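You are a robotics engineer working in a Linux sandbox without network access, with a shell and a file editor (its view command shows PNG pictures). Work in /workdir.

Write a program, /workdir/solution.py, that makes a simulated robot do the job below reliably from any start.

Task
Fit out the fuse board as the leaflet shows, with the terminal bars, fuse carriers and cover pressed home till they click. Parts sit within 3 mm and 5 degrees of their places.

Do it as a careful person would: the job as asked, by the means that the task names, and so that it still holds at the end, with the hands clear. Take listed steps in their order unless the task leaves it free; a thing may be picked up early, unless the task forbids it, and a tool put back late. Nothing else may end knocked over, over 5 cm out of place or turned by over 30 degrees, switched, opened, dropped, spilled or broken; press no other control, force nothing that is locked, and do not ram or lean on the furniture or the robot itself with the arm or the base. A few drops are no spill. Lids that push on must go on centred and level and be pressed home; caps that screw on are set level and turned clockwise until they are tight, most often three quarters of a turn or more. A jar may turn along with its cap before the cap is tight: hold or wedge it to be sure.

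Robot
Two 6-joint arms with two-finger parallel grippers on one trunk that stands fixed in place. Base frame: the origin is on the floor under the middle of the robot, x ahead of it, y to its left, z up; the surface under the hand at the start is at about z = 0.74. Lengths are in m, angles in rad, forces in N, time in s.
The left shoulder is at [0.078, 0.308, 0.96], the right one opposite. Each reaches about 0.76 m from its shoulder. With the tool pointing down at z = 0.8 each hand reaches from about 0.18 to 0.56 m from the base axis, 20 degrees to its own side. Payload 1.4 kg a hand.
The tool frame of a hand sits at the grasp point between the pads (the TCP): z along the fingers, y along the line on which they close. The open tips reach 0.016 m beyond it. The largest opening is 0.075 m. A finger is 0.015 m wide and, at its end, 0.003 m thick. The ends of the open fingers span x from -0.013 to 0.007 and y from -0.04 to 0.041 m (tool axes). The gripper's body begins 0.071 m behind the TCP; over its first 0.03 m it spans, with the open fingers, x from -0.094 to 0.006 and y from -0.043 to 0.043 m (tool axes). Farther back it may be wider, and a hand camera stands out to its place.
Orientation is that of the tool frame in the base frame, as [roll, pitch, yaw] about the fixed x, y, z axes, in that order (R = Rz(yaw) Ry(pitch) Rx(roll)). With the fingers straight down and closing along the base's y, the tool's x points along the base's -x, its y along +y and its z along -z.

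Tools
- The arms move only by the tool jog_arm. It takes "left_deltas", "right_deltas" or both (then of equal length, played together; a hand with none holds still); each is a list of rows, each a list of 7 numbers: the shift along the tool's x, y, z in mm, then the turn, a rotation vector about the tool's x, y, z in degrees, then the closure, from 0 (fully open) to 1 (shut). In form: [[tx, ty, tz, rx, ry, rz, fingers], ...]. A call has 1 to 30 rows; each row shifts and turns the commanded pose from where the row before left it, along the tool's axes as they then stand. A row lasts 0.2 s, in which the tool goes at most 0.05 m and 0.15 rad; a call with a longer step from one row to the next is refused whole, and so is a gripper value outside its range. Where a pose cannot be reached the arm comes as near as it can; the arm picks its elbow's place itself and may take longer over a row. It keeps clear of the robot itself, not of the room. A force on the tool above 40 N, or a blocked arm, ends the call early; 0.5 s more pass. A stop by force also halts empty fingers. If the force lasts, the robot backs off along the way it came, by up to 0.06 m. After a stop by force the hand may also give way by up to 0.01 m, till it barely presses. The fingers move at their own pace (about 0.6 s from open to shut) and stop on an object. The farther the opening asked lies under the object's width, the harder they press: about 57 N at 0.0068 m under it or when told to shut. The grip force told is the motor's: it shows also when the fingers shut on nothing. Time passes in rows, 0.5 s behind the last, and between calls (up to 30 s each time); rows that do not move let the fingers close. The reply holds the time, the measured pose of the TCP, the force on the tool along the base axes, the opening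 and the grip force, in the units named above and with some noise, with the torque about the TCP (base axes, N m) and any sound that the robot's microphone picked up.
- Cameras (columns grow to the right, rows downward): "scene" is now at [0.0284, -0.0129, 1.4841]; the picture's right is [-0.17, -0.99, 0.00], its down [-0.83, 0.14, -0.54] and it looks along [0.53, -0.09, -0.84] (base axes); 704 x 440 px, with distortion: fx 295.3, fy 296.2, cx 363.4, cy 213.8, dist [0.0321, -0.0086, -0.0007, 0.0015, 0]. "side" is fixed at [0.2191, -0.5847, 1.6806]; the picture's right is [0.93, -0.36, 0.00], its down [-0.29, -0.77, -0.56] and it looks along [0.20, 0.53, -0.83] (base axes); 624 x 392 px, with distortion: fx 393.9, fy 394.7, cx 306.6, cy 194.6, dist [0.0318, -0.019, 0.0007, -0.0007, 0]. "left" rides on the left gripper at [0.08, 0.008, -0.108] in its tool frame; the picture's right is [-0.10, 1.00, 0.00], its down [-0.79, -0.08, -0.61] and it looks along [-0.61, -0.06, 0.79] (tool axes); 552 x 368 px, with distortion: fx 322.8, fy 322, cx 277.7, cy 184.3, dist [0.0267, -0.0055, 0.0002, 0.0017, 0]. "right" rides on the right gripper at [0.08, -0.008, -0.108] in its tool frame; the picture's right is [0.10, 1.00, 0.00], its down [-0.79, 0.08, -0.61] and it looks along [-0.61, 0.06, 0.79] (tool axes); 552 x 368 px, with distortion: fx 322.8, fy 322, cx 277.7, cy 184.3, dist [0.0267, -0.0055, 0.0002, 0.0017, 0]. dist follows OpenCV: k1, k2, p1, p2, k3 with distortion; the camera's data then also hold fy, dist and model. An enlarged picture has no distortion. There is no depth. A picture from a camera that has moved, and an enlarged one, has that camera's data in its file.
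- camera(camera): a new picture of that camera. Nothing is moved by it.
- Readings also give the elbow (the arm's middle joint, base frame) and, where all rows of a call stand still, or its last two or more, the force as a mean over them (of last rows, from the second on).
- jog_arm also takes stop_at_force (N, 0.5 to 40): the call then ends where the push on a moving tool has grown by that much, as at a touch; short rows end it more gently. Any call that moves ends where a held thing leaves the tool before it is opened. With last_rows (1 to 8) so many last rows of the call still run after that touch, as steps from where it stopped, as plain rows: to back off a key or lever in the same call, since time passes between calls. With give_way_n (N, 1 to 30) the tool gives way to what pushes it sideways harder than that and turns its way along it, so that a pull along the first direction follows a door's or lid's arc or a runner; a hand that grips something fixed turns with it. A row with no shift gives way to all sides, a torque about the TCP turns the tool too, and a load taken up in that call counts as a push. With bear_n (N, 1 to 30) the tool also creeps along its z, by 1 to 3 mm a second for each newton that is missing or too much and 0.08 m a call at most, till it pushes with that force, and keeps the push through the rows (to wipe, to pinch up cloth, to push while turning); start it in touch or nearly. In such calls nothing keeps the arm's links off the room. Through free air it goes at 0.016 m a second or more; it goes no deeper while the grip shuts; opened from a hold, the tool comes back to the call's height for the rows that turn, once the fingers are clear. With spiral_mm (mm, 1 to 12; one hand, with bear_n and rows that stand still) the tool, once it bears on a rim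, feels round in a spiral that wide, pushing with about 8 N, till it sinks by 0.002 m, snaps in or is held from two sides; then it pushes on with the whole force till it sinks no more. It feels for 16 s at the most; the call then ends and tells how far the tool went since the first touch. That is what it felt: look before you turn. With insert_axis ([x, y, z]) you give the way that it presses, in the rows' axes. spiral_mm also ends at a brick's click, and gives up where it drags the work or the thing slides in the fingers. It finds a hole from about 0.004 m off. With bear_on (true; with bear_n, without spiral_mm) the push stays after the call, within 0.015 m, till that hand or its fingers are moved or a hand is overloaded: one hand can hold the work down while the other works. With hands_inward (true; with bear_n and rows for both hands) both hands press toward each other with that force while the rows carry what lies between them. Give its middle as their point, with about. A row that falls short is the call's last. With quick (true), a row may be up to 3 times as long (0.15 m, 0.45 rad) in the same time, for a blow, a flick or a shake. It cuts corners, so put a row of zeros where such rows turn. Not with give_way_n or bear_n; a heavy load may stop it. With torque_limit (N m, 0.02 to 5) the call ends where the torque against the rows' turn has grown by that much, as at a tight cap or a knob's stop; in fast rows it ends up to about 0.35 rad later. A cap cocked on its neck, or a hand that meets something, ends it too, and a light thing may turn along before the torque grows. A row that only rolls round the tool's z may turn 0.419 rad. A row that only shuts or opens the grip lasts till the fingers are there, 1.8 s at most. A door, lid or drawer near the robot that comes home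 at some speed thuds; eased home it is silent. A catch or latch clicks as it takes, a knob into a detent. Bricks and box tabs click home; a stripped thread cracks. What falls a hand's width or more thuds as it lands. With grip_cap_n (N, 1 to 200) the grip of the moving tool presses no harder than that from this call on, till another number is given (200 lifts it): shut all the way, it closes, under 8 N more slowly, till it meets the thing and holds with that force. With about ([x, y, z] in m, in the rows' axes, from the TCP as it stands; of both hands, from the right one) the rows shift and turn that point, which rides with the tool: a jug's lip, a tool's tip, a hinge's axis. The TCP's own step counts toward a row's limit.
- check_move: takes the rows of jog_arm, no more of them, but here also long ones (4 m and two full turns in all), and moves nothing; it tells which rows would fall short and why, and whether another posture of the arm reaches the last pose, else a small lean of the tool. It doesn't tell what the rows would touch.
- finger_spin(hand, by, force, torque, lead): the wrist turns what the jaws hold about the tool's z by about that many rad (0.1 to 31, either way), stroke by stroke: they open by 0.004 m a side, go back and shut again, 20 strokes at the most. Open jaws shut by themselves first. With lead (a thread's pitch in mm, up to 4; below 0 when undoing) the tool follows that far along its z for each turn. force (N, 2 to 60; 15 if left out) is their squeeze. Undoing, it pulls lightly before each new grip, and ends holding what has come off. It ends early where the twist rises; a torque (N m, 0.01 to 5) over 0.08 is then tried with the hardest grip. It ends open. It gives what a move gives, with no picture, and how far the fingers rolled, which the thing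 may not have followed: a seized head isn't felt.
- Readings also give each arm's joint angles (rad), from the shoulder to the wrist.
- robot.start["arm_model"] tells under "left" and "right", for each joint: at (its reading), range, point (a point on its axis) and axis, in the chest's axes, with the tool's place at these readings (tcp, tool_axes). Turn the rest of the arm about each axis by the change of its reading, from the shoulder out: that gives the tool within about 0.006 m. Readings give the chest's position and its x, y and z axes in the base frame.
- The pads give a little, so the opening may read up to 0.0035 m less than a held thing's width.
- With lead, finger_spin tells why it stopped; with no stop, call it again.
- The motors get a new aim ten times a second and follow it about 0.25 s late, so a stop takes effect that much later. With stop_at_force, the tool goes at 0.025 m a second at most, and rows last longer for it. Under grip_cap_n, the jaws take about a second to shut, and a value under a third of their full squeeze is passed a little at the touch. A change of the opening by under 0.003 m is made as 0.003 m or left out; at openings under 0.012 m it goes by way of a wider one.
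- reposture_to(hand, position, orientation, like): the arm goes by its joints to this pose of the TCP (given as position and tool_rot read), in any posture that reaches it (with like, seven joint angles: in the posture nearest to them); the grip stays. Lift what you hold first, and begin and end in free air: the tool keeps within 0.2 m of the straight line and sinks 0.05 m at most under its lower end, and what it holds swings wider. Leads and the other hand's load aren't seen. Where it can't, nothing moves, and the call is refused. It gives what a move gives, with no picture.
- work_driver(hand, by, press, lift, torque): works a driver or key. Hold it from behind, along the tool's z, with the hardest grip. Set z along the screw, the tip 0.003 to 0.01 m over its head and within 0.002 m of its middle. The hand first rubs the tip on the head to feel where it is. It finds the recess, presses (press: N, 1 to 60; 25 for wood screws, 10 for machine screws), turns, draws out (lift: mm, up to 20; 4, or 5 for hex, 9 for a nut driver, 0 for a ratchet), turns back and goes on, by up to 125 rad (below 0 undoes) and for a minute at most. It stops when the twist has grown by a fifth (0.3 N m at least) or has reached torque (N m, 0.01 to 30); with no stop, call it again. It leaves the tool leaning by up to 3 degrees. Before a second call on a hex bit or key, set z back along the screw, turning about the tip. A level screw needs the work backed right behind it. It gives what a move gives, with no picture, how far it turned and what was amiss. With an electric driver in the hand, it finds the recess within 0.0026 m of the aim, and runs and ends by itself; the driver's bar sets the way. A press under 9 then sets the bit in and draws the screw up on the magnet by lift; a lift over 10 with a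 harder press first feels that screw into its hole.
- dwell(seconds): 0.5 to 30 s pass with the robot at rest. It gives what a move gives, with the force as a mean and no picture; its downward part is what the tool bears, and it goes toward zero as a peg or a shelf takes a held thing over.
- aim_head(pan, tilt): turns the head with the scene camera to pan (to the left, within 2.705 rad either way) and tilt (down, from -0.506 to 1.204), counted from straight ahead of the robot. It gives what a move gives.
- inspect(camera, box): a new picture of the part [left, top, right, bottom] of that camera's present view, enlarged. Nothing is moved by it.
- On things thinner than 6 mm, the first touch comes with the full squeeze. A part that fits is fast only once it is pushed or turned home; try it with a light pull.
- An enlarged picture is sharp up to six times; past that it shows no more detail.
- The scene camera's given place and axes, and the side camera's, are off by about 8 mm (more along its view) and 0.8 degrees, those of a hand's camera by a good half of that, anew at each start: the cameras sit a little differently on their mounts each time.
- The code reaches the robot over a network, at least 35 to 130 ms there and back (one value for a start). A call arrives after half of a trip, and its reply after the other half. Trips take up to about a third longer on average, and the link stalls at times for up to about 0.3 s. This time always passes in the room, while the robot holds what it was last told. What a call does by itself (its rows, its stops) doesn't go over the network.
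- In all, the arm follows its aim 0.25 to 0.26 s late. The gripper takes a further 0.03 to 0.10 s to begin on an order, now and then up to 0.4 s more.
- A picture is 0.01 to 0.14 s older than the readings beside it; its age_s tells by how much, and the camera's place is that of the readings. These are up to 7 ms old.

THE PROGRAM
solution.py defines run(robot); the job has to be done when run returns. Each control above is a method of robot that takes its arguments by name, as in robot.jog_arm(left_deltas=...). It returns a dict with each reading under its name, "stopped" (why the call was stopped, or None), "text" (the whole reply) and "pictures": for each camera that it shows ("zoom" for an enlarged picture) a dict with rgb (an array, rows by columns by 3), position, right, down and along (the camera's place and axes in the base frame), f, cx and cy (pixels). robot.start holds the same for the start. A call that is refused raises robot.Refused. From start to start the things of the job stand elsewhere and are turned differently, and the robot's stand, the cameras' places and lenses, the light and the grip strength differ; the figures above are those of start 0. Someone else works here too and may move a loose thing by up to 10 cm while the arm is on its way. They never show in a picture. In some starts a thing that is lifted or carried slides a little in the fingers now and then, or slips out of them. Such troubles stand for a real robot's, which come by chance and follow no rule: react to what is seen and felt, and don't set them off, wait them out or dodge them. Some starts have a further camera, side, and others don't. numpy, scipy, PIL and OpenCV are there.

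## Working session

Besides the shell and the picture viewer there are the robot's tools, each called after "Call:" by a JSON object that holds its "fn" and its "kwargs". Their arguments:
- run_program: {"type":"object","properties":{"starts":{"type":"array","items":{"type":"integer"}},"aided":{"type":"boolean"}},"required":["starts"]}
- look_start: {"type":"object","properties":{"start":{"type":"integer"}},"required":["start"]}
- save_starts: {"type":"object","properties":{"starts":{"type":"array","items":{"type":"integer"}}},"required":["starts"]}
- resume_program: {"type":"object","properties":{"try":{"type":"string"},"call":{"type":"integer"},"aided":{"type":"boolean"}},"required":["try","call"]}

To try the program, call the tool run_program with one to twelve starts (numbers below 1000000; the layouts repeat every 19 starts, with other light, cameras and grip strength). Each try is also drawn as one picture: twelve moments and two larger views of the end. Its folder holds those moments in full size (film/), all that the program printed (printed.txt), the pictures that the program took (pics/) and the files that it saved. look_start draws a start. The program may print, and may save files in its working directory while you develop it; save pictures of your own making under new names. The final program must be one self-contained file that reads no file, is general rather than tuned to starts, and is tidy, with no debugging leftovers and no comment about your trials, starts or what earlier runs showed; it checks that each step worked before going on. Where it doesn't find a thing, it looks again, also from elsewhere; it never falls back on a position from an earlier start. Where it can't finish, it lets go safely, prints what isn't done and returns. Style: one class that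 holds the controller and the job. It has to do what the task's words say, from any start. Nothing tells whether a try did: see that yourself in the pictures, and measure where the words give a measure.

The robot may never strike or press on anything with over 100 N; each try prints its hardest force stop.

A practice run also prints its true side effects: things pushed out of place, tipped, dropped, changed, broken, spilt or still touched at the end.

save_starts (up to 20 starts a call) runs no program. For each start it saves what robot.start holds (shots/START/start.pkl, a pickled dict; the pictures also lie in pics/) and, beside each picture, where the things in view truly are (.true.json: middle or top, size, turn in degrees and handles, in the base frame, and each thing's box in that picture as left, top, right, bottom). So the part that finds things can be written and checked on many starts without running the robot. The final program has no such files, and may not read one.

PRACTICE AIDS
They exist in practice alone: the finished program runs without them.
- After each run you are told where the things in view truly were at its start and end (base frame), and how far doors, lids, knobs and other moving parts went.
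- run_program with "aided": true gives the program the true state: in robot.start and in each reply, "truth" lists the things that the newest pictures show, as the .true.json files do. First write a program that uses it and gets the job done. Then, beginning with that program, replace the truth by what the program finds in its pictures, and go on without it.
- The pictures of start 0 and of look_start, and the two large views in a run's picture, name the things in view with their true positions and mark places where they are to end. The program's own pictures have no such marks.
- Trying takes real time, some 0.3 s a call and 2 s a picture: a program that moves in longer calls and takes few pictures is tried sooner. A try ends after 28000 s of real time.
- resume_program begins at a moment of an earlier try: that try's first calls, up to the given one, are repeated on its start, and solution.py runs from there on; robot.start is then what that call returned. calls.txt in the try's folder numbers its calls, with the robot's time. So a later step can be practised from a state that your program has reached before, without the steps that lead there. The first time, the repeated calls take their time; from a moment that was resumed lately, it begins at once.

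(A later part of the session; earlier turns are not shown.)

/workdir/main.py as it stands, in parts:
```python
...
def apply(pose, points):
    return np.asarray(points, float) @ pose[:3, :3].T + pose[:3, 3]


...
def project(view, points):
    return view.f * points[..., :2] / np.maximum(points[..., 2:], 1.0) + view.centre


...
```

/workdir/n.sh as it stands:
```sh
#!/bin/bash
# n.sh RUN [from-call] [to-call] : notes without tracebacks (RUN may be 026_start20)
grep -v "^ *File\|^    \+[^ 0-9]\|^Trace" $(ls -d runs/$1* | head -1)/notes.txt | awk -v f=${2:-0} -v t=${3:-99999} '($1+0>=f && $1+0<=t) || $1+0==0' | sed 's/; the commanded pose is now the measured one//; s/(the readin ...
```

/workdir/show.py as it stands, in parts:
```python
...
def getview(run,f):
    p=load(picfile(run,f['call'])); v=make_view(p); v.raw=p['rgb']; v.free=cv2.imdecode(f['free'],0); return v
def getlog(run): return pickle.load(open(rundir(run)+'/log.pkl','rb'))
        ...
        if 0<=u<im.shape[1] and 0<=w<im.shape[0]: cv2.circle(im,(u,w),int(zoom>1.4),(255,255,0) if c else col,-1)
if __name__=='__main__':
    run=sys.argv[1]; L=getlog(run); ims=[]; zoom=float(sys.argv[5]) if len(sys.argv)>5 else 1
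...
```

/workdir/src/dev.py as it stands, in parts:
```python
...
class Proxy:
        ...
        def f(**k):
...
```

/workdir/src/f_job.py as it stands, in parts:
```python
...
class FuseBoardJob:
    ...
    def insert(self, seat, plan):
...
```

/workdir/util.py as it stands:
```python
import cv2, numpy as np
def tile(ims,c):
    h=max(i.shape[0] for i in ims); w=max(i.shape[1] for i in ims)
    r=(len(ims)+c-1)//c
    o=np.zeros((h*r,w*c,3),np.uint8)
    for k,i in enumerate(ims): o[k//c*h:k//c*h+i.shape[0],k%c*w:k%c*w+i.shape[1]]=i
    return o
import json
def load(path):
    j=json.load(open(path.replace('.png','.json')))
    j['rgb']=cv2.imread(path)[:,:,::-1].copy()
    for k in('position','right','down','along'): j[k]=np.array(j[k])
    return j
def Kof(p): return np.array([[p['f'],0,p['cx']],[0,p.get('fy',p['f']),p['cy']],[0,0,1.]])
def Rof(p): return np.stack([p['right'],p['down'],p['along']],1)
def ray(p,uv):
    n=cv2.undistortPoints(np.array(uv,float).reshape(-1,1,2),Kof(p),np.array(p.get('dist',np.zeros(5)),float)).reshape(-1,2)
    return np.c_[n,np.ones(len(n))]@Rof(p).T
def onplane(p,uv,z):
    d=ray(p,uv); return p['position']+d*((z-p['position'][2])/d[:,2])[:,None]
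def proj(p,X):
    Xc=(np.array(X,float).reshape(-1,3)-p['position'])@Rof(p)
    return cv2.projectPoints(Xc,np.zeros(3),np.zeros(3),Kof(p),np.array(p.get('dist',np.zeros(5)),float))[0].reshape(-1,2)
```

View /workdir/tmp/a.png

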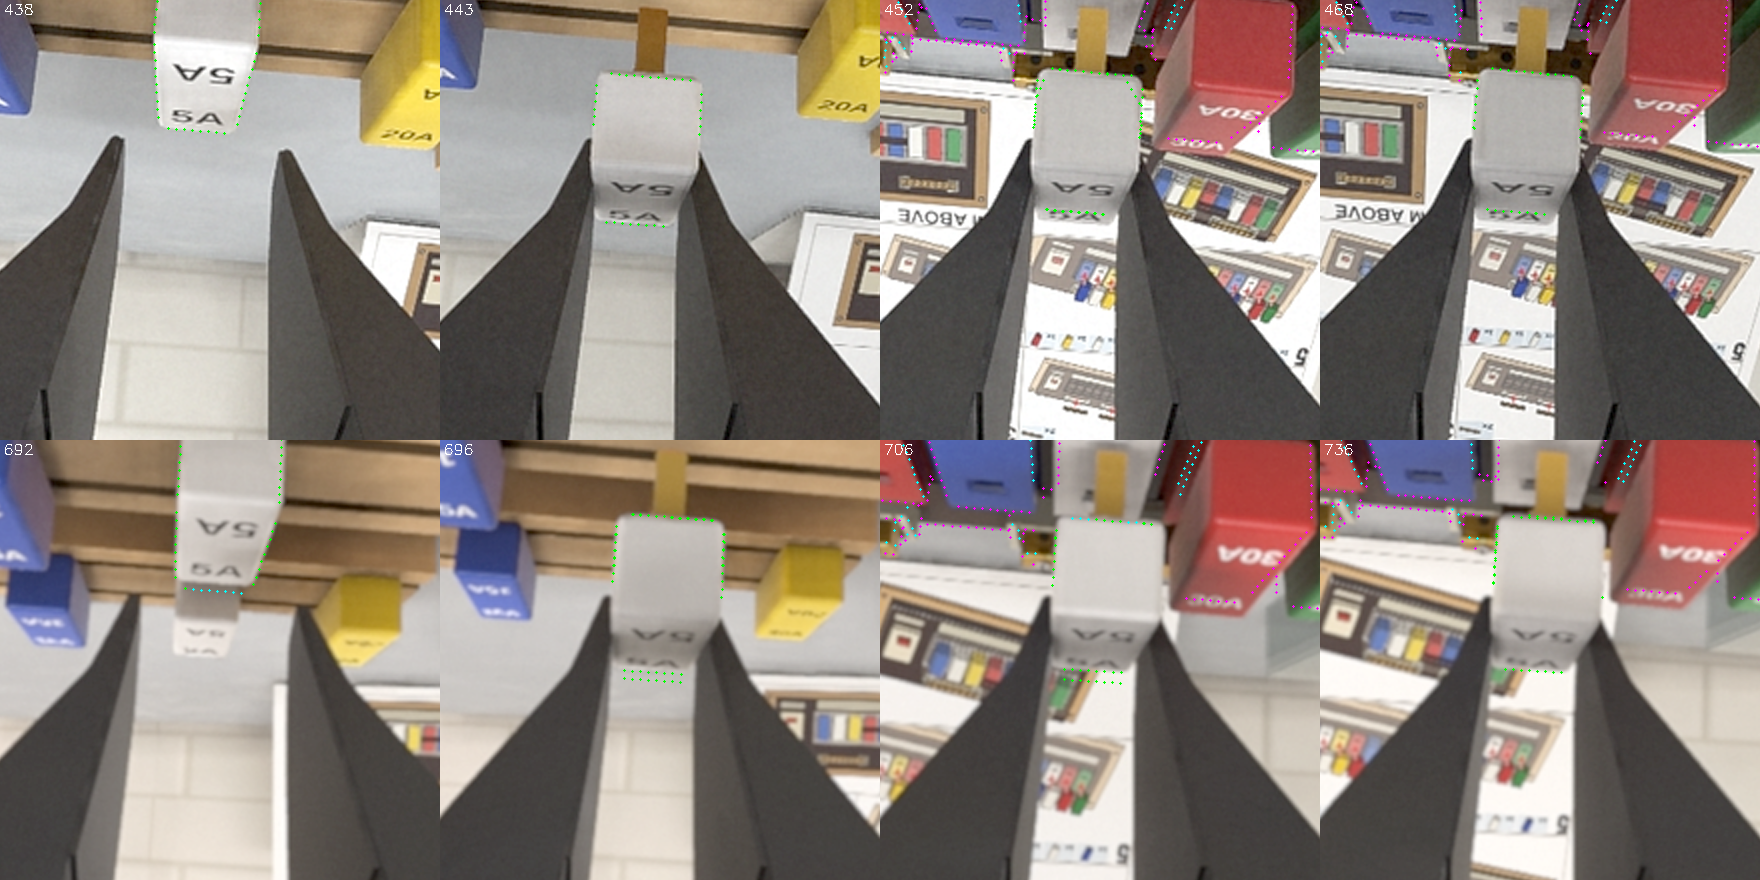

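```bash
cd /workdir && cat > tmp/heldstat.py <<'E'
import sys,glob,re
for d in sorted(glob.glob('runs/'+sys.argv[1]+'*')):
    print(d)
    cur=None
    for l in open(d+'/notes.txt'):
        if ' == ' in l and 'push' not in l:
            if cur and sys.argv[2] in cur[0] and len(cur)>1: print('  ',' | '.join(cur[:5]))
            w=l.split(); cur=[w[0]+' '+' '.join(w[3:5])+' '+' '.join(x for i,x in enumerate(w) if w[i-1] in('left','right'))]; last=None
        elif ' held ' in l and cur and 'TEXT' not in l and 'MISHAP' not in l:
            w=l.replace('[','').replace(']','').split()
            s=f'{w[4]} {w[6]} {w[7]} {w[8]}'
            if w[0]==last: cur[-1]+=' /'+s
            else: cur.append(s)
            last=w[0]
E
python3 tmp/heldstat.py 029 carrier | cut -c1-150; python3 tmp/heldstat.py 029 shield | cut -c1-150
```

```text
runs/029_start57
runs/029_start58
   375 green carrier 52 | 0.76 0.1 1.7 -1.6 /0.48 -3.6 1.0 0.5 | 1.00 -0.6 0.1 0.1 | 1.00 -0.6 0.1 0.1
   406 red carrier 48 | 0.82 0.7 3.2 -3.2 | 0.94 -0.2 0.0 0.0 | 0.82 -0.2 0.0 0.0
   432 white carrier 40 | 0.94 -1.1 1.8 -4.7 | 0.52 -0.2 -0.6 0.7 /0.67 -0.4 -2.0 -3.2 | 0.61 -0.2 0.0 -0.1 /0.46 -4.4 -3.1 -24.8 | 0.45 0.1 0.0 -0.2 
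   501 white carrier 40 | 0.94 0.2 1.3 -4.0 | 0.55 0.4 -0.2 0.1 /0.71 0.7 -1.6 -3.2 | 0.74 -0.1 0.0 -0.0 /0.74 -0.2 0.0 -0.1 | 0.68 -0.1 0.0 -0.0 /0.6
   569 white carrier 40 | 0.94 -0.1 1.3 -3.6 | 0.57 -0.0 -0.1 0.1 /0.57 -0.1 0.1 0.6 | 0.60 -0.1 -0.1 -0.7 /0.64 -0.2 -0.1 -0.9 | 0.65 -0.1 -0.1 0.1 /
runs/029_start61
   336 green carrier 52 | 0.70 0.1 1.4 -1.6 /0.70 -0.2 0.9 -3.1 | 0.67 -0.1 -0.0 0.1 /0.67 -0.1 -0.0 0.0 | 0.67 -0.0 -0.0 -0.0 /0.67 -0.0 -0.0 -0.1
   363 red carrier 48 | 1.00 0.8 3.6 -3.4 | 1.00 0.1 -0.0 0.1 | 1.00 -0.2 0.0 -0.0 | 0.93 -0.0 -0.0 0.1
   431 red carrier 48 | 0.33 0.8 0.1 -0.2 /1.00 1.8 2.9 -4.2 | 1.00 -0.2 0.0 0.1 | 1.00 -0.1 0.0 -0.1
   454 white carrier 40 | 0.69 0.1 2.1 -1.6 /0.67 -0.5 2.4 -1.7 | 0.81 -0.0 0.3 0.7 | 0.80 -0.0 0.3 0.9 /0.92 -0.6 -2.0 -5.6
runs/029_start64
   454 green carrier 52 | 1.00 -1.0 1.1 -0.8 | 1.00 0.0 -0.1 0.0 | 1.00 -0.0 -0.0 -0.1
   480 red carrier 44 | 0.76 -0.4 1.7 -2.4 /0.92 -1.3 4.1 3.0 | 0.48 -0.1 -0.0 -0.1 /0.76 -0.8 -2.1 -6.3 | 0.75 -0.3 0.1 -0.0 /0.75 -0.8 0.2 -0.2
   505 white carrier 40 | 0.96 0.4 0.8 -3.7 | 0.58 -0.4 -0.2 0.6 /0.78 -3.2 -1.1 -4.5 | 0.81 -0.1 -0.0 -0.1 | 0.85 0.5 -0.1 0.0
   580 white carrier 40 | 0.70 -1.0 2.8 5.9 /0.89 -4.0 0.1 -5.3 | 0.93 -0.7 -0.0 -0.1 | 0.89 -0.2 0.0 -0.2
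   607 blue carrier 35 | 0.96 0.2 -0.5 -3.3 | 0.83 0.0 -0.1 -0.1 | 0.77 -0.0 0.1 0.2 /0.77 -0.2 0.2 0.2
   678 red carrier 30 | 0.96 -0.9 0.3 -1.5 | 1.00 -0.4 0.1 -0.4 | 1.00 -0.2 0.1 0.0
runs/029_start66
   432 green carrier 52 | 0.62 -1.7 0.7 -0.1 /0.41 -2.3 0.3 0.7 | 0.70 -0.4 1.3 -1.2 /0.48 -0.4 -0.3 1.3 | 0.70 -0.4 0.1 0.0 /0.70 -0.8 0.1 0.1
   471 red carrier 48 | 1.00 3.4 2.7 -2.7 | 0.88 0.3 -0.1 0.0 | 1.00 0.1 -0.0 0.0
   494 white carrier 40 | 0.79 0.8 1.1 -2.7 /0.76 1.4 0.9 -2.6 | 0.61 0.2 -0.6 1.2 /0.77 1.8 -2.6 -1.9 | 0.74 0.3 0.1 -0.3 /0.74 1.0 -0.1 -0.1
runs/029_start69
   608 green carrier 52 | 0.38 -0.6 0.0 0.3 /0.68 -1.2 1.9 -2.6 | 0.65 0.0 -0.1 0.1 /0.65 0.1 -0.0 0.4 | 0.65 0.0 0.0 0.0 /0.65 0.1 0.0 0.1
   664 red carrier 48 | 0.52 1.2 1.0 -1.1 /1.00 1.2 2.5 -4.0 | 0.94 -0.0 -0.0 0.1 | 0.94 -0.2 0.0 -0.0
   687 white carrier 40 | 0.75 -3.7 1.0 0.4 /0.81 -4.9 0.3 -3.1 | 0.70 -0.6 0.5 -0.9 /0.76 -0.0 -1.0 -4.2 | 0.55 0.0 0.1 -0.1 /0.68 -0.1 -1.3 -3.8 | 0
   764 white carrier 40 | 0.73 0.4 1.8 -5.4 /0.73 -0.0 1.9 -5.6 | 0.30 -0.1 -0.2 0.2 /0.55 0.0 1.2 3.9 | 0.55 0.1 0.2 -0.3 /0.75 0.1 -1.3 -4.3
   790 blue carrier 35 | 1.00 -0.4 0.9 -2.1 | 0.94 -0.6 0.1 -0.2 | 0.95 -0.1 -0.0 -0.2
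   884 red carrier 30 | 0.71 -3.8 -2.3 0.9 /0.89 -5.8 1.2 -9.7 | 0.83 -0.2 0.0 -0.2 | 0.81 0.2 -0.1 -0.0
   910 yellow carrier 25 | 0.92 1.7 -1.3 1.7 | 0.75 -0.6 0.1 0.4 /0.90 -5.2 4.2 -7.4 | 0.92 -0.2 0.4 0.0 | 0.63 0.1 -0.0 0.1 /0.81 2.5 -1.2 1.3
   948 white carrier 25 | 0.78 -2.8 1.5 0.4 /0.53 -3.1 -0.5 2.3 | 0.97 -1.2 0.5 -1.2 | 1.00 -0.7 0.3 -0.8
runs/029_start73
runs/029_start75
runs/029_start57
runs/029_start58
   178 green shield 10 | 0.98 -0.7 -0.3 0.6 | 0.93 -1.7 1.6 -2.2 | 0.98 -0.2 0.3 0.1
   203 red shield 10 | 1.00 0.1 0.1 1.1 | 0.80 -1.8 1.2 -2.9 /0.80 -2.5 2.3 -2.8 | 0.80 -0.7 0.8 -0.2 /0.80 -0.9 1.1 -0.1
   228 white shield 15 | 1.00 -1.3 -0.6 0.5 | 1.00 -0.6 0.5 -0.2 | 1.00 -0.2 0.1 -0.1
   254 blue shield 15 | 1.00 0.1 0.0 0.9 | 0.97 -0.9 1.0 0.1 | 1.00 -0.5 0.4 -0.4
   277 red shield 35 | 0.97 3.0 -0.1 -0.1 | 0.97 0.0 0.1 0.4 | 1.00 -0.2 0.2 0.2
   301 yellow shield 25 | 0.90 1.0 -1.0 0.6 | 0.95 -0.8 0.6 0.4 | 0.79 -0.8 0.9 0.5 /0.91 -1.6 1.4 0.2
   325 white shield 30 | 1.00 0.1 -0.9 0.0 | 1.00 -0.3 0.1 0.1 | 0.98 -0.1 0.0 -0.2
   350 blue shield 35 | 1.00 -0.6 -0.3 0.3 | 0.97 -0.4 -0.1 -0.4 | 1.00 -0.2 0.1 0.0
runs/029_start61
   133 green shield 15 | 0.96 0.8 1.1 2.0 | 0.88 -1.2 0.3 -2.7 | 0.98 0.3 0.1 1.4
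   158 red shield 20 | 1.00 1.7 -0.1 0.4 | 1.00 -1.0 0.9 -0.4 | 0.98 -0.3 1.1 1.7
   182 white shield 20 | 1.00 -0.3 0.2 -0.3 | 0.96 -0.4 0.3 -0.1 | 1.00 -0.0 0.1 0.2
   206 blue shield 25 | 0.87 0.9 -0.1 0.4 | 1.00 -1.3 0.8 -0.8 | 0.98 -0.2 0.1 -0.1
   230 red shield 30 | 0.90 -0.6 -0.1 0.2 | 1.00 -1.7 0.9 -1.0 | 0.95 -0.1 0.1 0.1
   258 yellow shield 35 | 1.00 0.7 -0.3 -0.1 | 0.95 -0.7 0.1 0.3 | 1.00 -1.5 0.7 -0.6
   285 white shield 40 | 1.00 -0.0 -0.7 -0.1 | 0.96 -0.6 0.3 0.1 | 0.89 -0.1 0.0 -0.1
   309 blue shield 40 | 0.95 0.8 -1.2 -2.5 | 0.93 -0.1 -0.1 0.1 | 0.93 -0.2 0.1 -0.2
runs/029_start64
   253 green shield 10 | 0.91 -0.6 0.3 0.1 | 0.98 -1.0 0.9 -1.3 | 1.00 0.2 0.4 2.0
   276 red shield 15 | 1.00 0.9 -1.0 0.6 | 1.00 -0.8 0.9 0.0 | 0.80 -0.7 1.3 0.9
   300 white shield 15 | 1.00 -1.0 -0.3 0.1 | 1.00 -0.6 0.6 -0.0 | 1.00 -0.1 0.1 -0.0
   326 blue shield 20 | 1.00 -0.7 0.0 0.1 | 1.00 -0.5 0.3 0.1 | 1.00 -0.2 0.2 -0.1
   352 red shield 25 | 1.00 -1.3 -0.1 0.3 | 1.00 -0.8 0.5 -0.1 | 0.93 -0.4 0.4 -0.0
   378 yellow shield 30 | 0.93 -0.1 0.1 0.2 | 1.00 -0.5 0.2 0.1 | 1.00 -0.3 0.2 0.1
   403 white shield 35 | 1.00 0.1 -0.2 0.0 | 1.00 -0.5 0.2 -0.2 | 1.00 -0.2 0.1 -0.1
   426 blue shield 40 | 1.00 -1.2 0.6 -0.0 | 0.97 -0.4 0.1 -0.1 | 0.97 -0.3 0.1 -0.1
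runs/029_start66
   225 green shield 15 | 0.94 1.7 -0.7 0.8 | 0.82 -0.1 -0.0 0.2 | 0.82 -0.0 0.0 0.0
   249 red shield 15 | 1.00 0.6 -0.2 0.9 | 0.68 -0.5 0.4 0.2 /1.00 -2.9 4.3 1.7 | 0.81 0.1 -0.2 -0.2
   272 white shield 20 | 0.98 0.1 -0.3 0.3 | 1.00 -0.5 0.3 -0.3 | 1.00 -0.4 0.5 0.2
   295 blue shield 20 | 0.97 -0.5 -0.0 0.6 | 0.89 -0.4 0.2 0.1 | 0.87 -0.2 0.2 0.0
   318 red shield 25 | 1.00 -0.7 -0.6 0.5 | 0.89 -0.6 0.3 0.1 | 0.82 -0.3 0.2 -0.1
   342 yellow shield 30 | 1.00 2.4 -0.9 0.4 | 0.94 -0.7 0.3 0.4 | 0.88 -0.5 0.4 0.2
   367 white shield 35 | 0.78 0.5 1.4 3.2 /0.78 0.3 1.8 3.8 | 0.95 -0.6 0.3 0.2 | 1.00 -0.8 -1.4 -4.1
   406 blue shield 40 | 1.00 -0.7 -0.0 -0.0 | 0.97 -1.0 0.2 -0.2 | 0.91 0.1 0.0 -0.0
runs/029_start69
   371 green shield 15 | 1.00 2.1 -0.4 0.9 | 0.96 -1.3 2.4 1.9 | 0.98 -0.4 -0.4 -2.1
   395 red shield 30 | 1.00 -0.6 -0.3 0.3 | 0.98 -0.8 0.5 0.2 | 1.00 -1.2 1.7 1.7 | 1.00 -0.3 0.5 0.6
   446 white shield 20 | 0.80 0.4 0.7 2.1 /0.80 0.4 0.8 2.2 | 1.00 -0.6 -0.5 -2.1 | 1.00 0.1 -0.2 0.3
   472 blue shield 20 | 1.00 -0.5 -0.1 0.4 | 1.00 -0.8 0.6 0.1 | 1.00 -0.6 0.6 -0.2
   496 red shield 30 | 1.00 -0.0 0.2 -0.2 | 1.00 -1.1 1.4 1.8 | 1.00 -0.6 -0.5 -2.1
   524 yellow shield 30 | 0.98 1.3 -0.6 0.5 | 0.75 -0.8 0.4 0.2 /1.00 -3.5 1.9 -0.9 | 0.89 0.1 0.4 1.1 | 1.00 -0.1 0.7 1.4
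   558 white shield 35 | 0.88 -1.6 0.2 -0.2 | 0.83 -0.5 0.6 0.9 | 1.00 -0.4 -0.4 -1.5
   585 blue shield 40 | 1.00 -0.2 0.2 0.0 | 0.95 -0.8 0.1 -0.2 | 1.00 -0.3 0.1 -0.1
runs/029_start73
runs/029_start75
```

```bash
cd /workdir && python3 -c "
import json
t=json.load(open('shots/0/pics/000_scene.true.json'))
print(type(t)); 
L=t if isinstance(t,list) else t.get('things',t)
for x in L[:3]+L[-3:]: print(x)
"; cat runs/029_start64/printed.txt | tail -30 | cut -c1-250; ls tmp/*.py | tr '\n' ' '
```

```text
<class 'dict'>
{'name': 'green fuse shield', 'centre': [0.379, 0.273, 0.747], 'size': [0.022, 0.052, 0.014], 'yaw': -100.0, 'tilt': 0, 'foot_top_z': [0.74, 0.754], 'box': [228, 264, 243, 286]}
{'name': 'red fuse shield', 'centre': [0.566, 0.333, 0.747], 'size': [0.022, 0.052, 0.014], 'yaw': -104.0, 'tilt': 0, 'foot_top_z': [0.74, 0.754], 'box': [210, 210, 226, 228]}
{'name': 'white fuse shield', 'centre': [0.483, 0.4, 0.747], 'size': [0.022, 0.052, 0.014], 'yaw': -65.0, 'tilt': 0, 'foot_top_z': [0.74, 0.754], 'box': [182, 237, 199, 258]}
{'name': 'yellow fuse carrier', 'centre': [0.472, -0.267, 0.767], 'size': [0.02, 0.046, 0.038], 'yaw': -77.0, 'tilt': 0, 'foot_top_z': [0.748, 0.786], 'box': [419, 202, 433, 219]}
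{'name': 'white fuse carrier', 'centre': [0.406, -0.336, 0.767], 'size': [0.02, 0.046, 0.038], 'yaw': -77.0, 'tilt': 0, 'foot_top_z': [0.748, 0.786], 'box': [449, 217, 465, 235]}
{'name': 'blue fuse carrier', 'centre': [0.496, -0.369, 0.767], 'size': [0.02, 0.046, 0.038], 'yaw': -77.0, 'tilt': 0, 'foot_top_z': [0.748, 0.786], 'box': [450, 190, 465, 207]}
terminal bar 1: the brass bar is not where it was
terminal bar 1: the terminal bar 1 does not go in
terminal bar 2: the brass bar is not where it was
white carrier of way 3: the white carrier of way 3 does not go in
white carrier of way 7: there is no white carrier to be seen
white carrier of way 7: the white carrier cannot be got at
white carrier of way 7: the white carrier cannot be got at
white carrier of way 7: the white carrier cannot be got at
white carrier of way 7: the white carrier cannot be got at
white carrier of way 7: the white carrier cannot be got at
Stopping: the white carrier of way 7 could not be fitted.
Not done: red carrier of way 5, yellow carrier of way 6, white carrier of way 7, blue carrier of way 8, cover.
tmp/aims.py tmp/barfit.py tmp/bl.py tmp/blk.py tmp/bundle0.py tmp/bundle1.py tmp/bundle2.py tmp/c13.py tmp/c14.py tmp/c15.py tmp/calls.py tmp/ed.py tmp/eye.py tmp/final_v1.py tmp/fr.py tmp/geo.py tmp/heldstat.py tmp/jerr.py tmp/lay.py tmp/lay2.py tmp/leaf.py tmp/maps.py tmp/meas.py tmp/plans.py tmp/reach.py tmp/reg.py tmp/s1.py tmp/s_prep.py tmp/st.py tmp/surv.py tmp/surv2.py tmp/t.py tmp/tips.py tmp/tr.py tmp/trace.py tmp/tri.py 
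```

```bash
cd /workdir && ./n.sh 029_start61 130 160 | grep "loose\|held\|seated" | cut -c1-60;  ./n.sh 029_start61 505 520 | grep "board"; python3 show.py 029_start61 139,143,155,513 2 150,0,410,230 3.4 nofit
```

```text
 136   298 loose 0.80 0.77 [1.5 -0.1 -2.5 -0.1 -0.1 -0.1]
 138   301 loose 0.83 0.75 [0.4 -0.0 -0.1 -0.3 -0.0 -0.0]
 143   309 held 0.86 0.96 [0.1 0.8 1.1 2.0 -0.0 0.2]
 147   316 held 0.87 0.88 [-0.1 -1.2 0.3 -2.7 0.1 -0.0]
 150   320 held 0.83 0.98 [-0.1 0.3 0.1 1.4 0.0 -0.0]
 157   331 seated 0.87 1.00 [0.1 -0.1 0.7 -0.2 -0.3 -0.1]
 511   993 board 0.84 0.60 [0.3 -3.1 -1.5 -0.2 0.0 -0.1] [0.2 0.2 0.3 0.1 0.1 0.1]Traceback (most recent call last):
  File "/workdir/show.py", line 22, in <module>
    im=cv2.resize(cv2.imread(picfile(run,c)),None,fx=zoom,fy=zoom,interpolation=cv2.INTER_CUBIC)
                             ~~~~~~~^^^^^^^
  File "/workdir/show.py", line 10, in picfile
    return files[calls.index(call)-len(calls)]
                 ~~~~~~~~~~~^^^^^^
ValueError: 139 is not in list
```

```bash
cd /workdir && python3 show.py 029_start61 138,143,157,511 2 150,0,410,230 3.4 nofit
```

```text
(no output)
```

View /workdir/tmp/a.png

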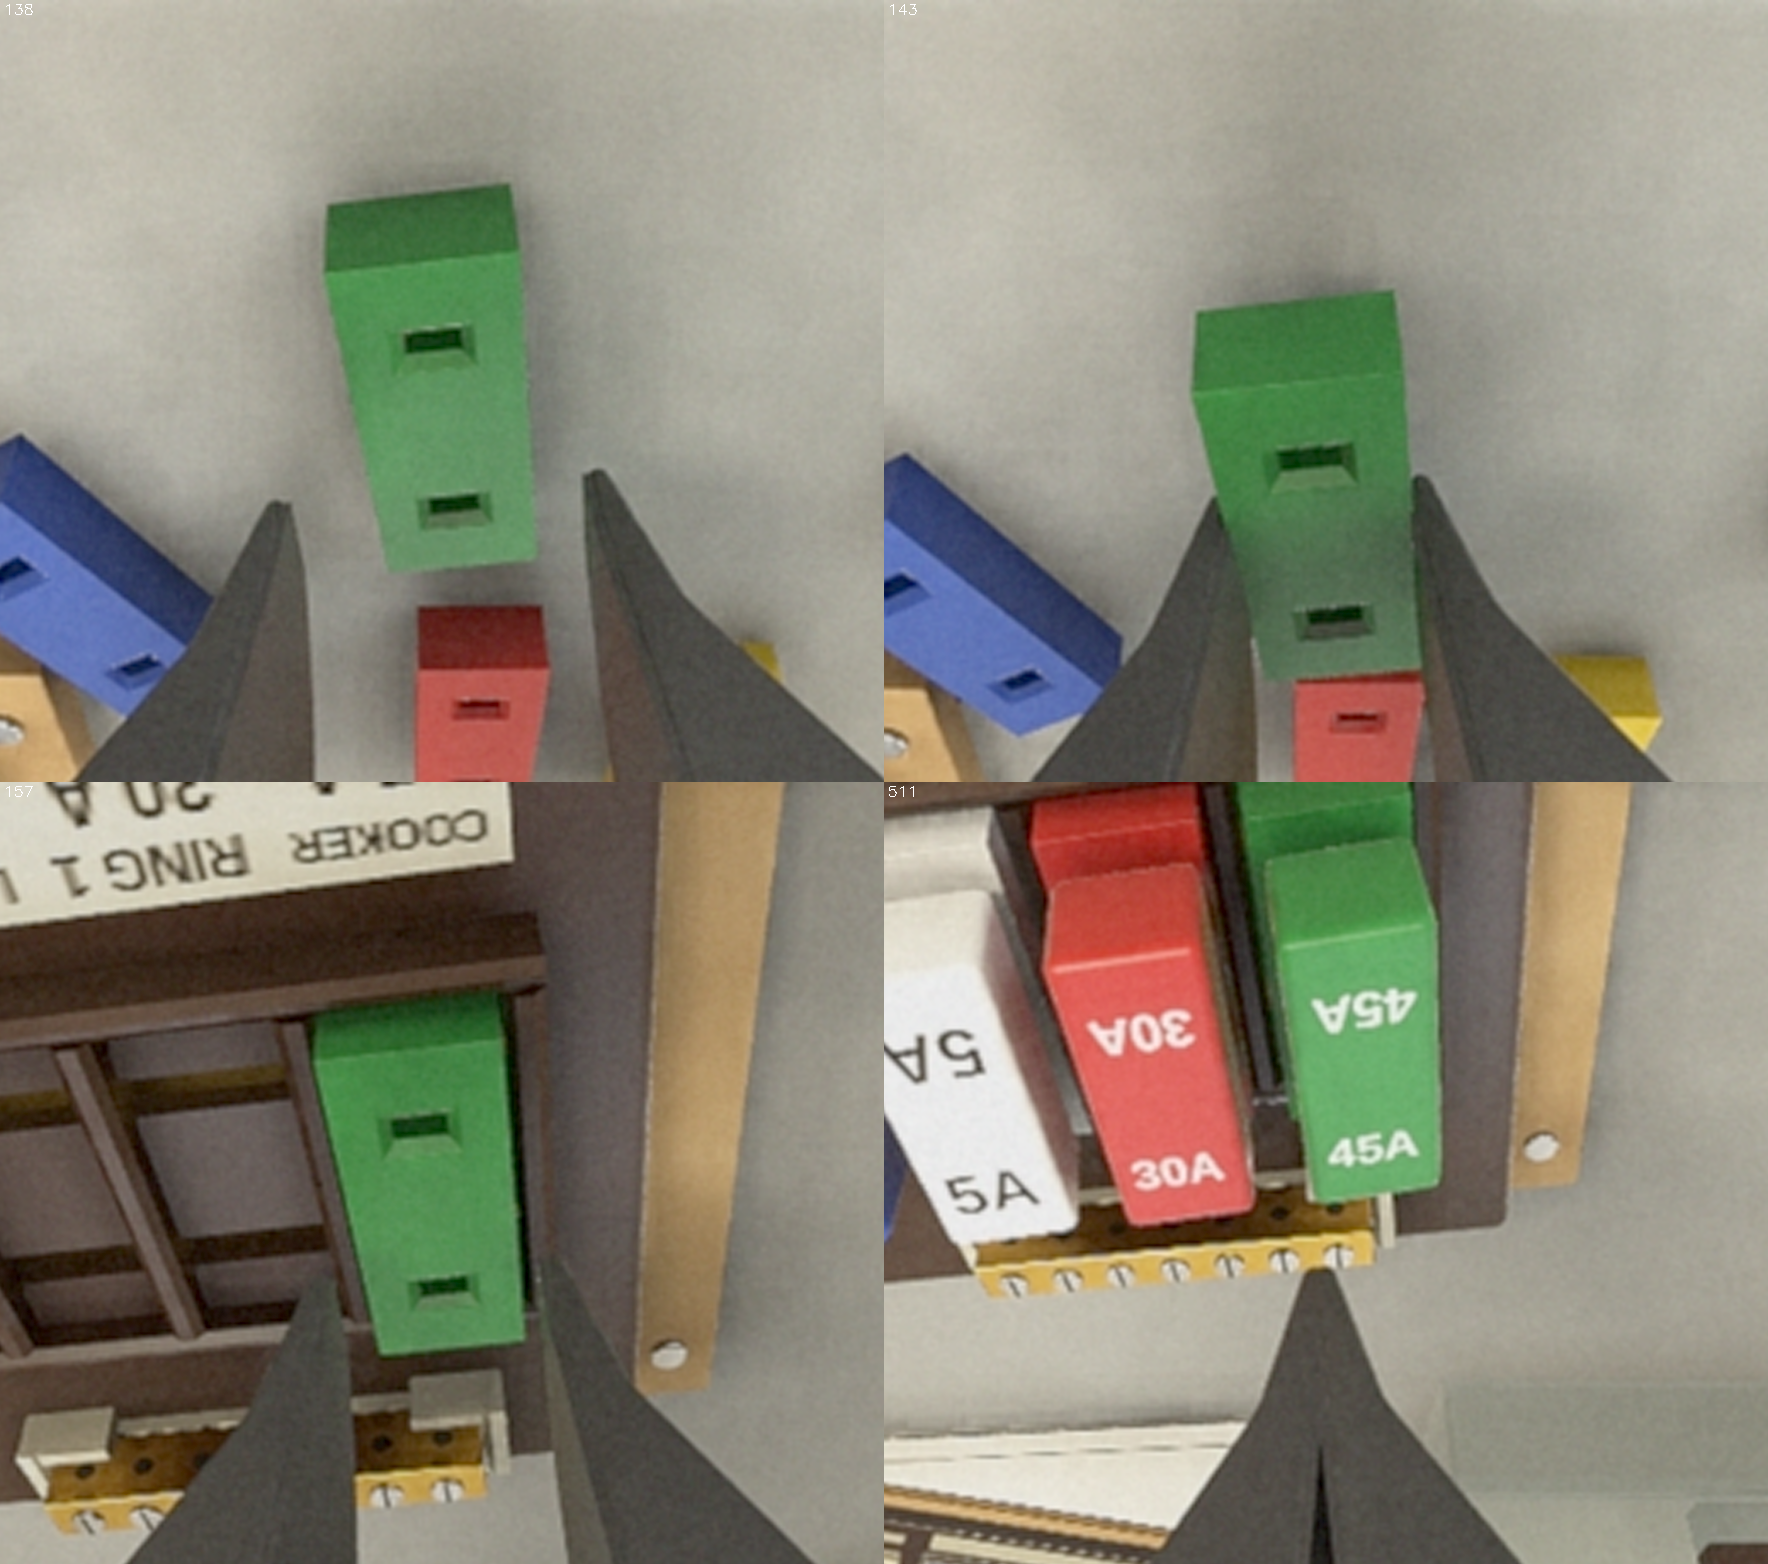

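```bash
cd /workdir && cat > tmp/rect.py <<'E'
import sys; sys.path.insert(0,'/workdir')
from show import *
def rect(run,call,which,plane,ur,vr,k=14):
    L=getlog(run); f=[f for f in L.fits if f['call']==call][which]; v=getview(run,f)
    u,w=np.meshgrid(np.arange(*ur,1/k),np.arange(*vr,1/k))
    P=plane(u,w); px=project(v,apply(f['fit'].pose,P))
    im=cv2.remap(v.raw,px[...,0].astype(np.float32),px[...,1].astype(np.float32),cv2.INTER_CUBIC)[...,::-1].copy()
    for a in range(int(np.ceil(ur[0]/5))*5,int(ur[1]),5):
        x=int((a-ur[0])*k); cv2.line(im,(x,0),(x,8 if a else 25),(0,0,255)); cv2.putText(im,str(a),(x-6,22),0,.35,(0,0,255))
        for b in range(int(np.ceil(vr[0]/5))*5,int(vr[1]),5): cv2.circle(im,(x,int((b-vr[0])*k)),1,(255,0,255),-1)
    return im
if __name__=='__main__':
    top=lambda z:(lambda u,w:np.dstack([w,u,np.full(u.shape,z)]))
    ims=[rect('029_start61',138,0,top(14),(-44,44),(-13,13)),rect('029_start69',64,0,top(14),(-44,44),(-8,8)),rect('029_start69',139,0,top(14),(-44,44),(-8,8)),rect('029_start64',84,0,top(14),(-44,44),(-8,8)),rect('029_start66',64,0,top(14),(-44,44),(-8,8))]
    cv2.imwrite('tmp/a.png',np.vstack(ims))
E
python3 tmp/rect.py
```

```text
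(no output)
```

View /workdir/tmp/a.png

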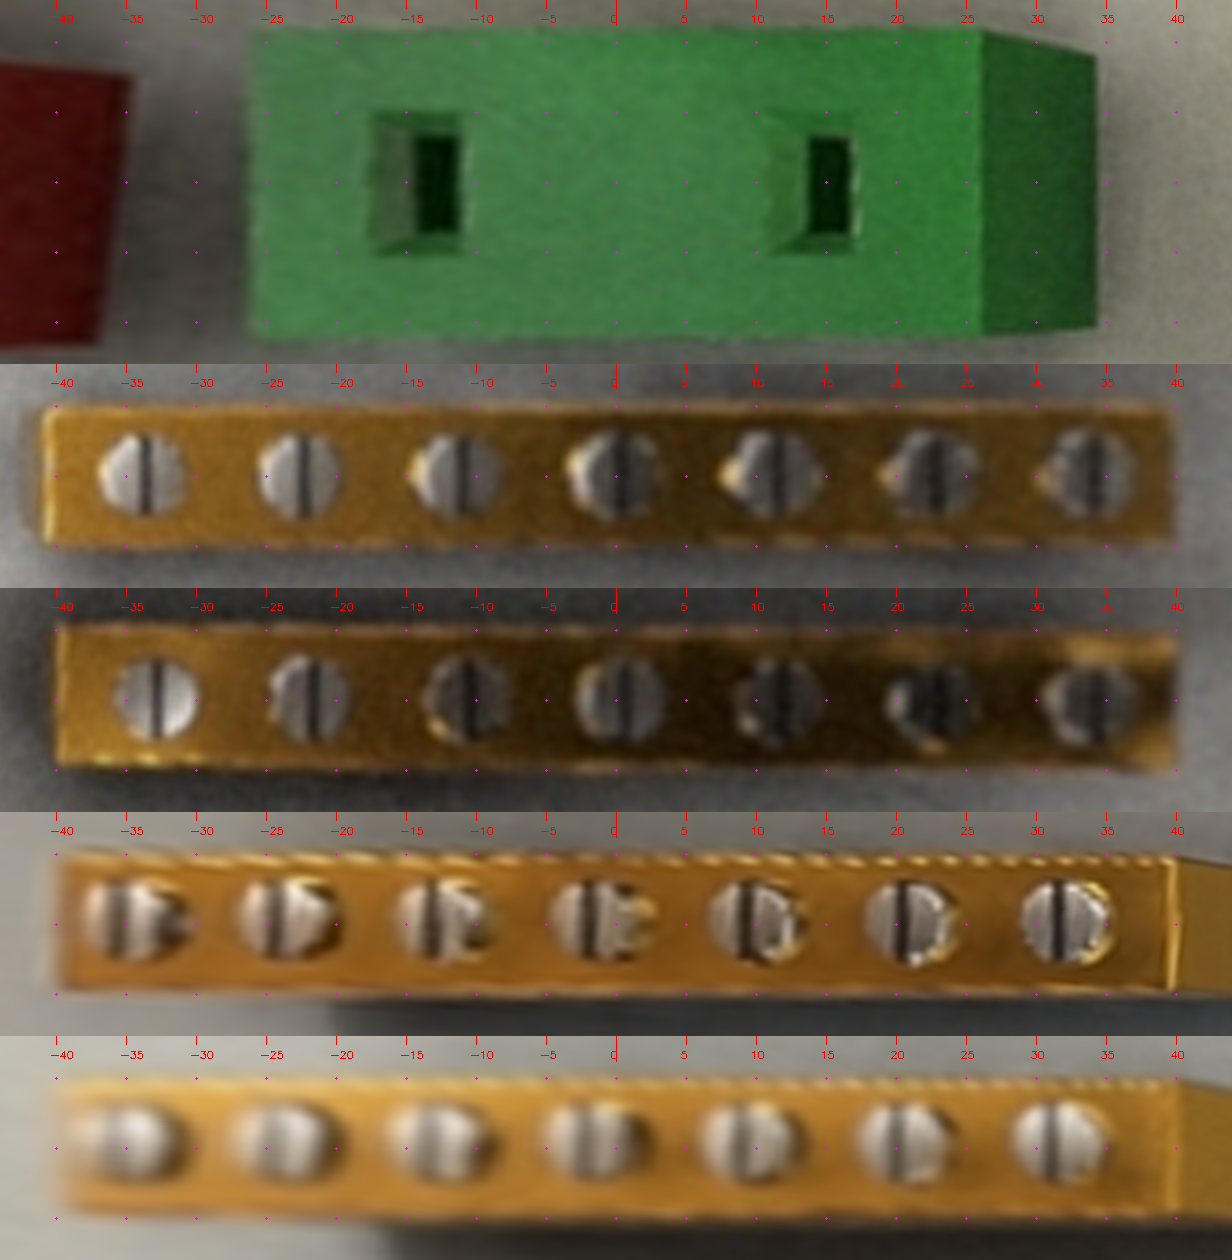

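```bash
cd /workdir && ./n.sh 029_start61 505 600 | grep -v "survey\|checkpoint" | cut -c1-130
```

```text
 505   976 == push green carrier of way 1 left [0.0 -20.0 0.0] 20.49
 511   993 board 0.84 0.60 [0.3 -3.1 -1.5 -0.2 0.0 -0.1] [0.2 0.2 0.3 0.1 0.1 0.1]
 512   996   settle [0.0 -1.4 3.6]
 513   998   settle [-2.3 -0.0 -2.1]
 514  1000   settle [-0.0 -0.4 1.7]
 516  1003 bear 4 (0, 0) [-2.7 1.1 4.4] [0.1 -1.3 2.6] [-0.0 0.1 0.0] False
 517  1005 bear 11 (0, 0) [-1.8 0.5 11.4] [1.1 -2.8 1.0] [0.8 -0.0 -0.1] False
 518  1007 bear 17 (0, 0) [-2.4 0.4 16.4] [0.4 -9.5 -2.8] [1.6 0.2 0.1] False
 520  1012 MISHAP the green carrier of way 1 does not click
 527  1030 == push green carrier of way 1 left [0.0 -20.0 0.0] 20.49
 530  1038 board 0.83 0.61 [-0.2 1.2 -0.3 -0.0 -0.2 -0.3] [0.3 0.2 0.3 0.1 0.1 0.1]
 531  1041   settle [-0.4 1.5 -0.8]
 532  1043   settle [-0.5 -0.1 0.7]
 534  1046 bear 4 (0, 0) [4.2 -2.3 6.9] [-0.0 0.4 1.7] [0.0 -0.0 0.0] False
 535  1048 bear 11 (0, 0) [-2.6 1.6 11.8] [-0.7 0.4 0.7] [-0.0 0.0 0.2] False
 536  1050 TEXT heard: snap
 536  1050 bear 17 (0, 0) [-2.4 1.5 17.1] [-1.8 6.5 -3.4] [-1.2 0.5 -0.0] True
 539  1055 == push red carrier of way 2 left [0.0 -20.0 0.0] 20.07
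 541  1057 board 0.88 0.66 [0.3 0.3 0.2 -0.0 -0.2 -0.0] [0.2 0.2 0.2 0.1 0.1 0.1]
 542  1060   settle [-0.9 0.1 1.2]
 544  1064 bear 4 (0, 0) [4.9 -2.2 6.4] [1.8 -0.3 3.3] [0.2 -0.7 -0.1] False
 545  1065 bear 11 (0, 0) [-1.8 1.6 11.9] [2.1 -1.6 1.5] [0.2 -0.7 0.0] False
 546  1067 bear 17 (0, 0) [-1.5 0.5 16.6] [1.0 -3.7 -1.9] [0.4 -0.4 0.0] False
 547  1068 bear 23 (0, 0) [-3.3 0.8 23.5] [0.0 -3.2 -2.9] [0.3 -0.0 0.0] False
 548  1070 bear 29 (0, 0) [-2.6 0.5 28.1] [-3.3 -1.7 -9.7] [-0.2 0.9 0.3] False
 549  1071 TEXT stopped in row 1 (left hand): the arm was blocked (hand on something outside)
 550  1072 MISHAP the left arm was stopped: stopped in row 1 (left hand): the arm was blocked (hand on something outside)
 557  1090 == push red carrier of way 2 left [0.0 -20.0 0.0] 20.07
 560  1098 board 0.89 0.58 [0.7 -0.7 -0.1 -0.0 0.1 -0.1] [0.2 0.2 0.2 0.1 0.1 0.1]
 561  1101   settle [-0.1 -0.0 2.0]
 563  1105 bear 4 (0, 0) [-1.8 1.8 4.1] [-0.4 0.3 1.0] [-0.0 0.2 -0.1] False
 564  1106 bear 11 (0, 0) [-1.9 1.2 11.3] [-1.4 0.4 0.1] [-0.2 0.2 0.0] False
 565  1108 TEXT heard: snap
 565  1108 bear 17 (0, 0) [0.2 0.4 17.6] [-2.3 5.7 -3.8] [-1.1 0.8 0.1] True
 569  1115 == push white carrier of way 3 left [0.0 -25.0 0.0] 19.60
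 571  1116 board 0.87 0.59 [0.1 0.0 -0.2 -0.2 0.2 -0.1] [0.1 0.1 0.2 0.1 0.1 0.1]
 572  1119   settle [0.2 0.3 1.3]
 574  1123 bear 4 (0, 0) [3.7 -1.1 4.8] [2.3 -1.1 4.1] [0.1 -0.4 0.0] False
 575  1125 bear 11 (0, 0) [0.3 -1.4 11.1] [3.2 -2.2 1.0] [0.7 -0.7 -0.3] False
 576  1126 bear 17 (0, 0) [-4.4 1.1 15.2] [1.9 -6.4 -2.4] [1.3 -0.5 -0.5] False
 577  1128 bear 23 (0, 0) [-2.7 0.4 22.0] [-0.6 -6.0 -4.7] [1.1 0.2 -0.1] False
 578  1130 bear 29 (0, 0) [-0.6 -1.0 27.8] [-3.4 -4.4 -11.2] [0.6 0.8 0.3] False
 579  1130 TEXT stopped in row 1 (left hand): the arm was blocked (hand on something outside)
 580  1131 MISHAP the left arm was stopped: stopped in row 1 (left hand): the arm was blocked (hand on something outside)
 587  1151 == push white carrier of way 3 left [0.0 -25.0 0.0] 19.59
 590  1160 board 0.87 0.58 [-0.1 -0.1 -0.9 -0.1 -0.0 -0.1] [0.2 0.2 0.2 0.1 0.1 0.1]
 591  1162   settle [-0.1 0.3 1.2]
 593  1166 bear 4 (0, 0) [5.0 -1.8 4.9] [-0.1 -0.8 3.0] [0.1 -0.3 0.0] False
 594  1168 bear 11 (0, 0) [-3.5 3.5 12.4] [-0.3 1.0 1.4] [-0.1 0.0 0.1] False
 595  1170 bear 17 (0, 0) [-4.9 2.9 18.2] [-1.3 1.3 0.7] [-0.3 0.3 0.2] False
 596  1172 bear 23 (0, 0) [-0.6 0.9 25.4] [-3.5 3.8 -2.3] [-0.9 0.8 0.6] False
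 597  1173 TEXT stopped in row 5 (left hand): the arm was blocked (hand on something outside)
 598  1174 bear 29 (0, 0) [-4.4 2.5 0.9] [0.5 1.0 2.8] [-0.6 -0.5 0.4] False
```

```bash
cd /workdir && cat tmp/calls.py; ./n.sh 029_start66 545 625 | grep "==\|bear" | cut -c1-130; ./n.sh 029_start64 630 676 | grep "==\|bear" | cut -c1-130
```

```text
import sys; sys.path.insert(0,'/workdir')
from show import *
np.set_printoptions(precision=0,suppress=True,linewidth=220)
L=getlog(sys.argv[1]); arm=sys.argv[2]
for n,name,k,r in L.calls:
    if int(sys.argv[3])<=n<=int(sys.argv[4]):
        rows=k.get(arm+'_deltas')
        print(n,name[:4],len(rows) if rows else '-',np.array(r[arm+'_position'])*1000,'q',np.degrees(r[arm+'_joint angles'])[JOINTS],'F',np.array(r[arm+'_ft_force']),'op',round(r[arm+'_opening']*1000,1),(r['stopped'] or '')[:18], np.array(rows[0][:6]) if rows else '')
 545  1103 == push green carrier of way 1 left [0.0 -15.0 0.0] 20.48
 554  1129 bear 4 (0, 0) [3.5 -1.5 6.6] [1.1 -0.1 3.7] [0.3 -0.5 -0.2] False
 555  1131 bear 11 (0, 0) [-4.9 1.8 11.8] [1.4 -2.1 1.2] [0.3 -0.4 -0.2] False
 556  1132 bear 17 (0, 0) [3.0 -2.5 19.5] [1.6 -5.3 -1.1] [1.0 -0.4 -0.2] False
 557  1134 bear 23 (0, 0) [0.4 -1.0 22.2] [0.4 -8.1 -5.6] [1.9 0.2 -0.3] False
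 558  1136 bear 29 (0, 0) [-0.9 -0.2 26.9] [-1.6 -7.3 -10.4] [1.5 0.7 -0.1] False
 567  1159 == push green carrier of way 1 left [0.0 -15.0 0.0] 20.48
 573  1175 bear 4 (0, 0) [-2.4 0.7 4.2] [-0.3 -0.7 1.5] [-0.0 -0.1 0.0] False
 574  1177 bear 11 (0, 0) [-2.2 0.2 10.4] [-0.8 -0.3 0.3] [0.0 0.0 0.1] False
 575  1178 bear 17 (0, 0) [2.0 -0.5 17.5] [-1.6 -1.1 -0.9] [-0.2 0.3 0.3] False
 576  1180 bear 23 (0, 0) [0.5 1.8 22.3] [-1.9 5.9 -5.1] [-1.5 0.7 0.4] True
 579  1186 == push red carrier of way 2 left [0.0 -20.0 0.0] 20.04
 584  1194 bear 4 (0, 0) [-0.3 0.8 4.4] [0.1 -0.3 2.6] [0.2 -0.1 -0.1] False
 585  1196 bear 11 (0, 0) [1.3 -0.5 12.4] [0.5 -1.1 0.8] [0.2 -0.4 0.0] False
 586  1198 bear 17 (0, 0) [-2.7 1.4 17.5] [0.3 -3.0 -1.8] [0.5 -0.3 -0.2] False
 587  1200 bear 23 (0, 0) [-2.4 0.9 22.3] [-1.3 -2.7 -5.1] [0.4 0.4 0.1] False
 588  1201 bear 29 (0, 0) [-2.4 1.5 27.4] [-5.3 0.0 -13.3] [-0.6 1.3 0.5] True
 592  1209 == push white carrier of way 3 left [0.0 -20.0 0.0] 19.57
 599  1221 bear 4 (0, 0) [-0.5 0.5 4.6] [2.2 -1.6 4.1] [0.4 -0.8 -0.3] False
 600  1223 bear 11 (0, 0) [0.9 -0.2 11.5] [2.7 -2.9 1.8] [0.6 -0.8 -0.3] False
 601  1224 bear 17 (0, 0) [-1.9 -1.1 15.3] [2.2 -9.2 -2.7] [1.8 -0.6 -0.1] False
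 613  1251 == push white carrier of way 3 left [0.0 -20.0 0.0] 19.58
 620  1268 bear 4 (0, 0) [-3.2 2.2 4.6] [-0.7 0.3 3.3] [0.2 -0.2 0.2] False
 621  1270 bear 11 (0, 0) [-1.7 0.9 11.9] [-1.2 0.1 1.7] [0.0 -0.0 0.2] False
 622  1271 bear 17 (0, 0) [-0.5 -0.4 17.9] [-1.5 1.2 0.2] [-0.2 0.3 0.1] False
 630  1279 == push green carrier of way 1 left [0.0 -15.0 0.0] 20.45
 639  1303 bear 4 (0, 0) [1.9 -0.5 5.5] [0.2 0.5 1.7] [0.1 0.0 -0.1] False
 640  1305 bear 11 (0, 0) [-6.5 2.6 10.5] [-0.3 -0.1 -0.6] [0.1 0.0 -0.2] False
 641  1306 bear 17 (0, 0) [-2.8 1.1 16.2] [-0.3 -1.8 -3.0] [0.3 0.4 -0.2] False
 642  1308 bear 23 (0, 0) [-0.6 -0.1 22.2] [-1.3 -2.1 -7.8] [0.3 0.8 -0.2] True
 646  1315 == push red carrier of way 2 left [0.0 -15.0 0.0] 20.00
 651  1322 bear 4 (0, 0) [-5.0 1.8 3.1] [0.9 1.1 1.9] [0.2 -0.2 -0.3] False
 652  1324 bear 11 (0, 0) [1.2 -0.3 11.6] [1.4 0.5 -0.1] [0.2 -0.3 -0.3] False
 653  1326 bear 17 (0, 0) [-5.2 3.3 16.3] [0.8 -1.5 -5.8] [0.3 0.4 -0.3] True
 656  1331 == push white carrier of way 3 left [0.0 -30.0 0.0] 19.53
 661  1340 bear 4 (0, 0) [-2.2 2.3 3.3] [1.8 0.2 2.2] [0.2 -0.4 -0.1] False
 662  1342 bear 11 (0, 0) [-4.1 2.5 11.7] [1.4 -1.0 -0.6] [0.3 -0.2 -0.2] False
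 663  1343 bear 17 (0, 0) [0.1 -0.6 16.0] [0.2 -1.9 -6.7] [0.6 0.1 -0.2] True
 667  1350 == push blue carrier of way 4 left [0.0 -30.0 0.0] 19.03
 672  1358 bear 4 (0, 0) [-0.8 1.2 3.6] [1.2 -0.2 2.5] [0.1 -0.3 -0.1] False
 673  1360 bear 11 (0, 0) [0.9 -0.4 10.5] [1.3 -1.0 -0.1] [0.2 -0.3 -0.2] False
 674  1362 bear 17 (0, 0) [-1.4 -0.3 17.8] [0.6 -0.8 -3.3] [0.1 0.2 -0.1] False
 675  1364 bear 23 (0, 0) [1.7 -1.3 21.3] [-2.2 -0.3 -9.7] [-0.2 0.8 0.2] True
```

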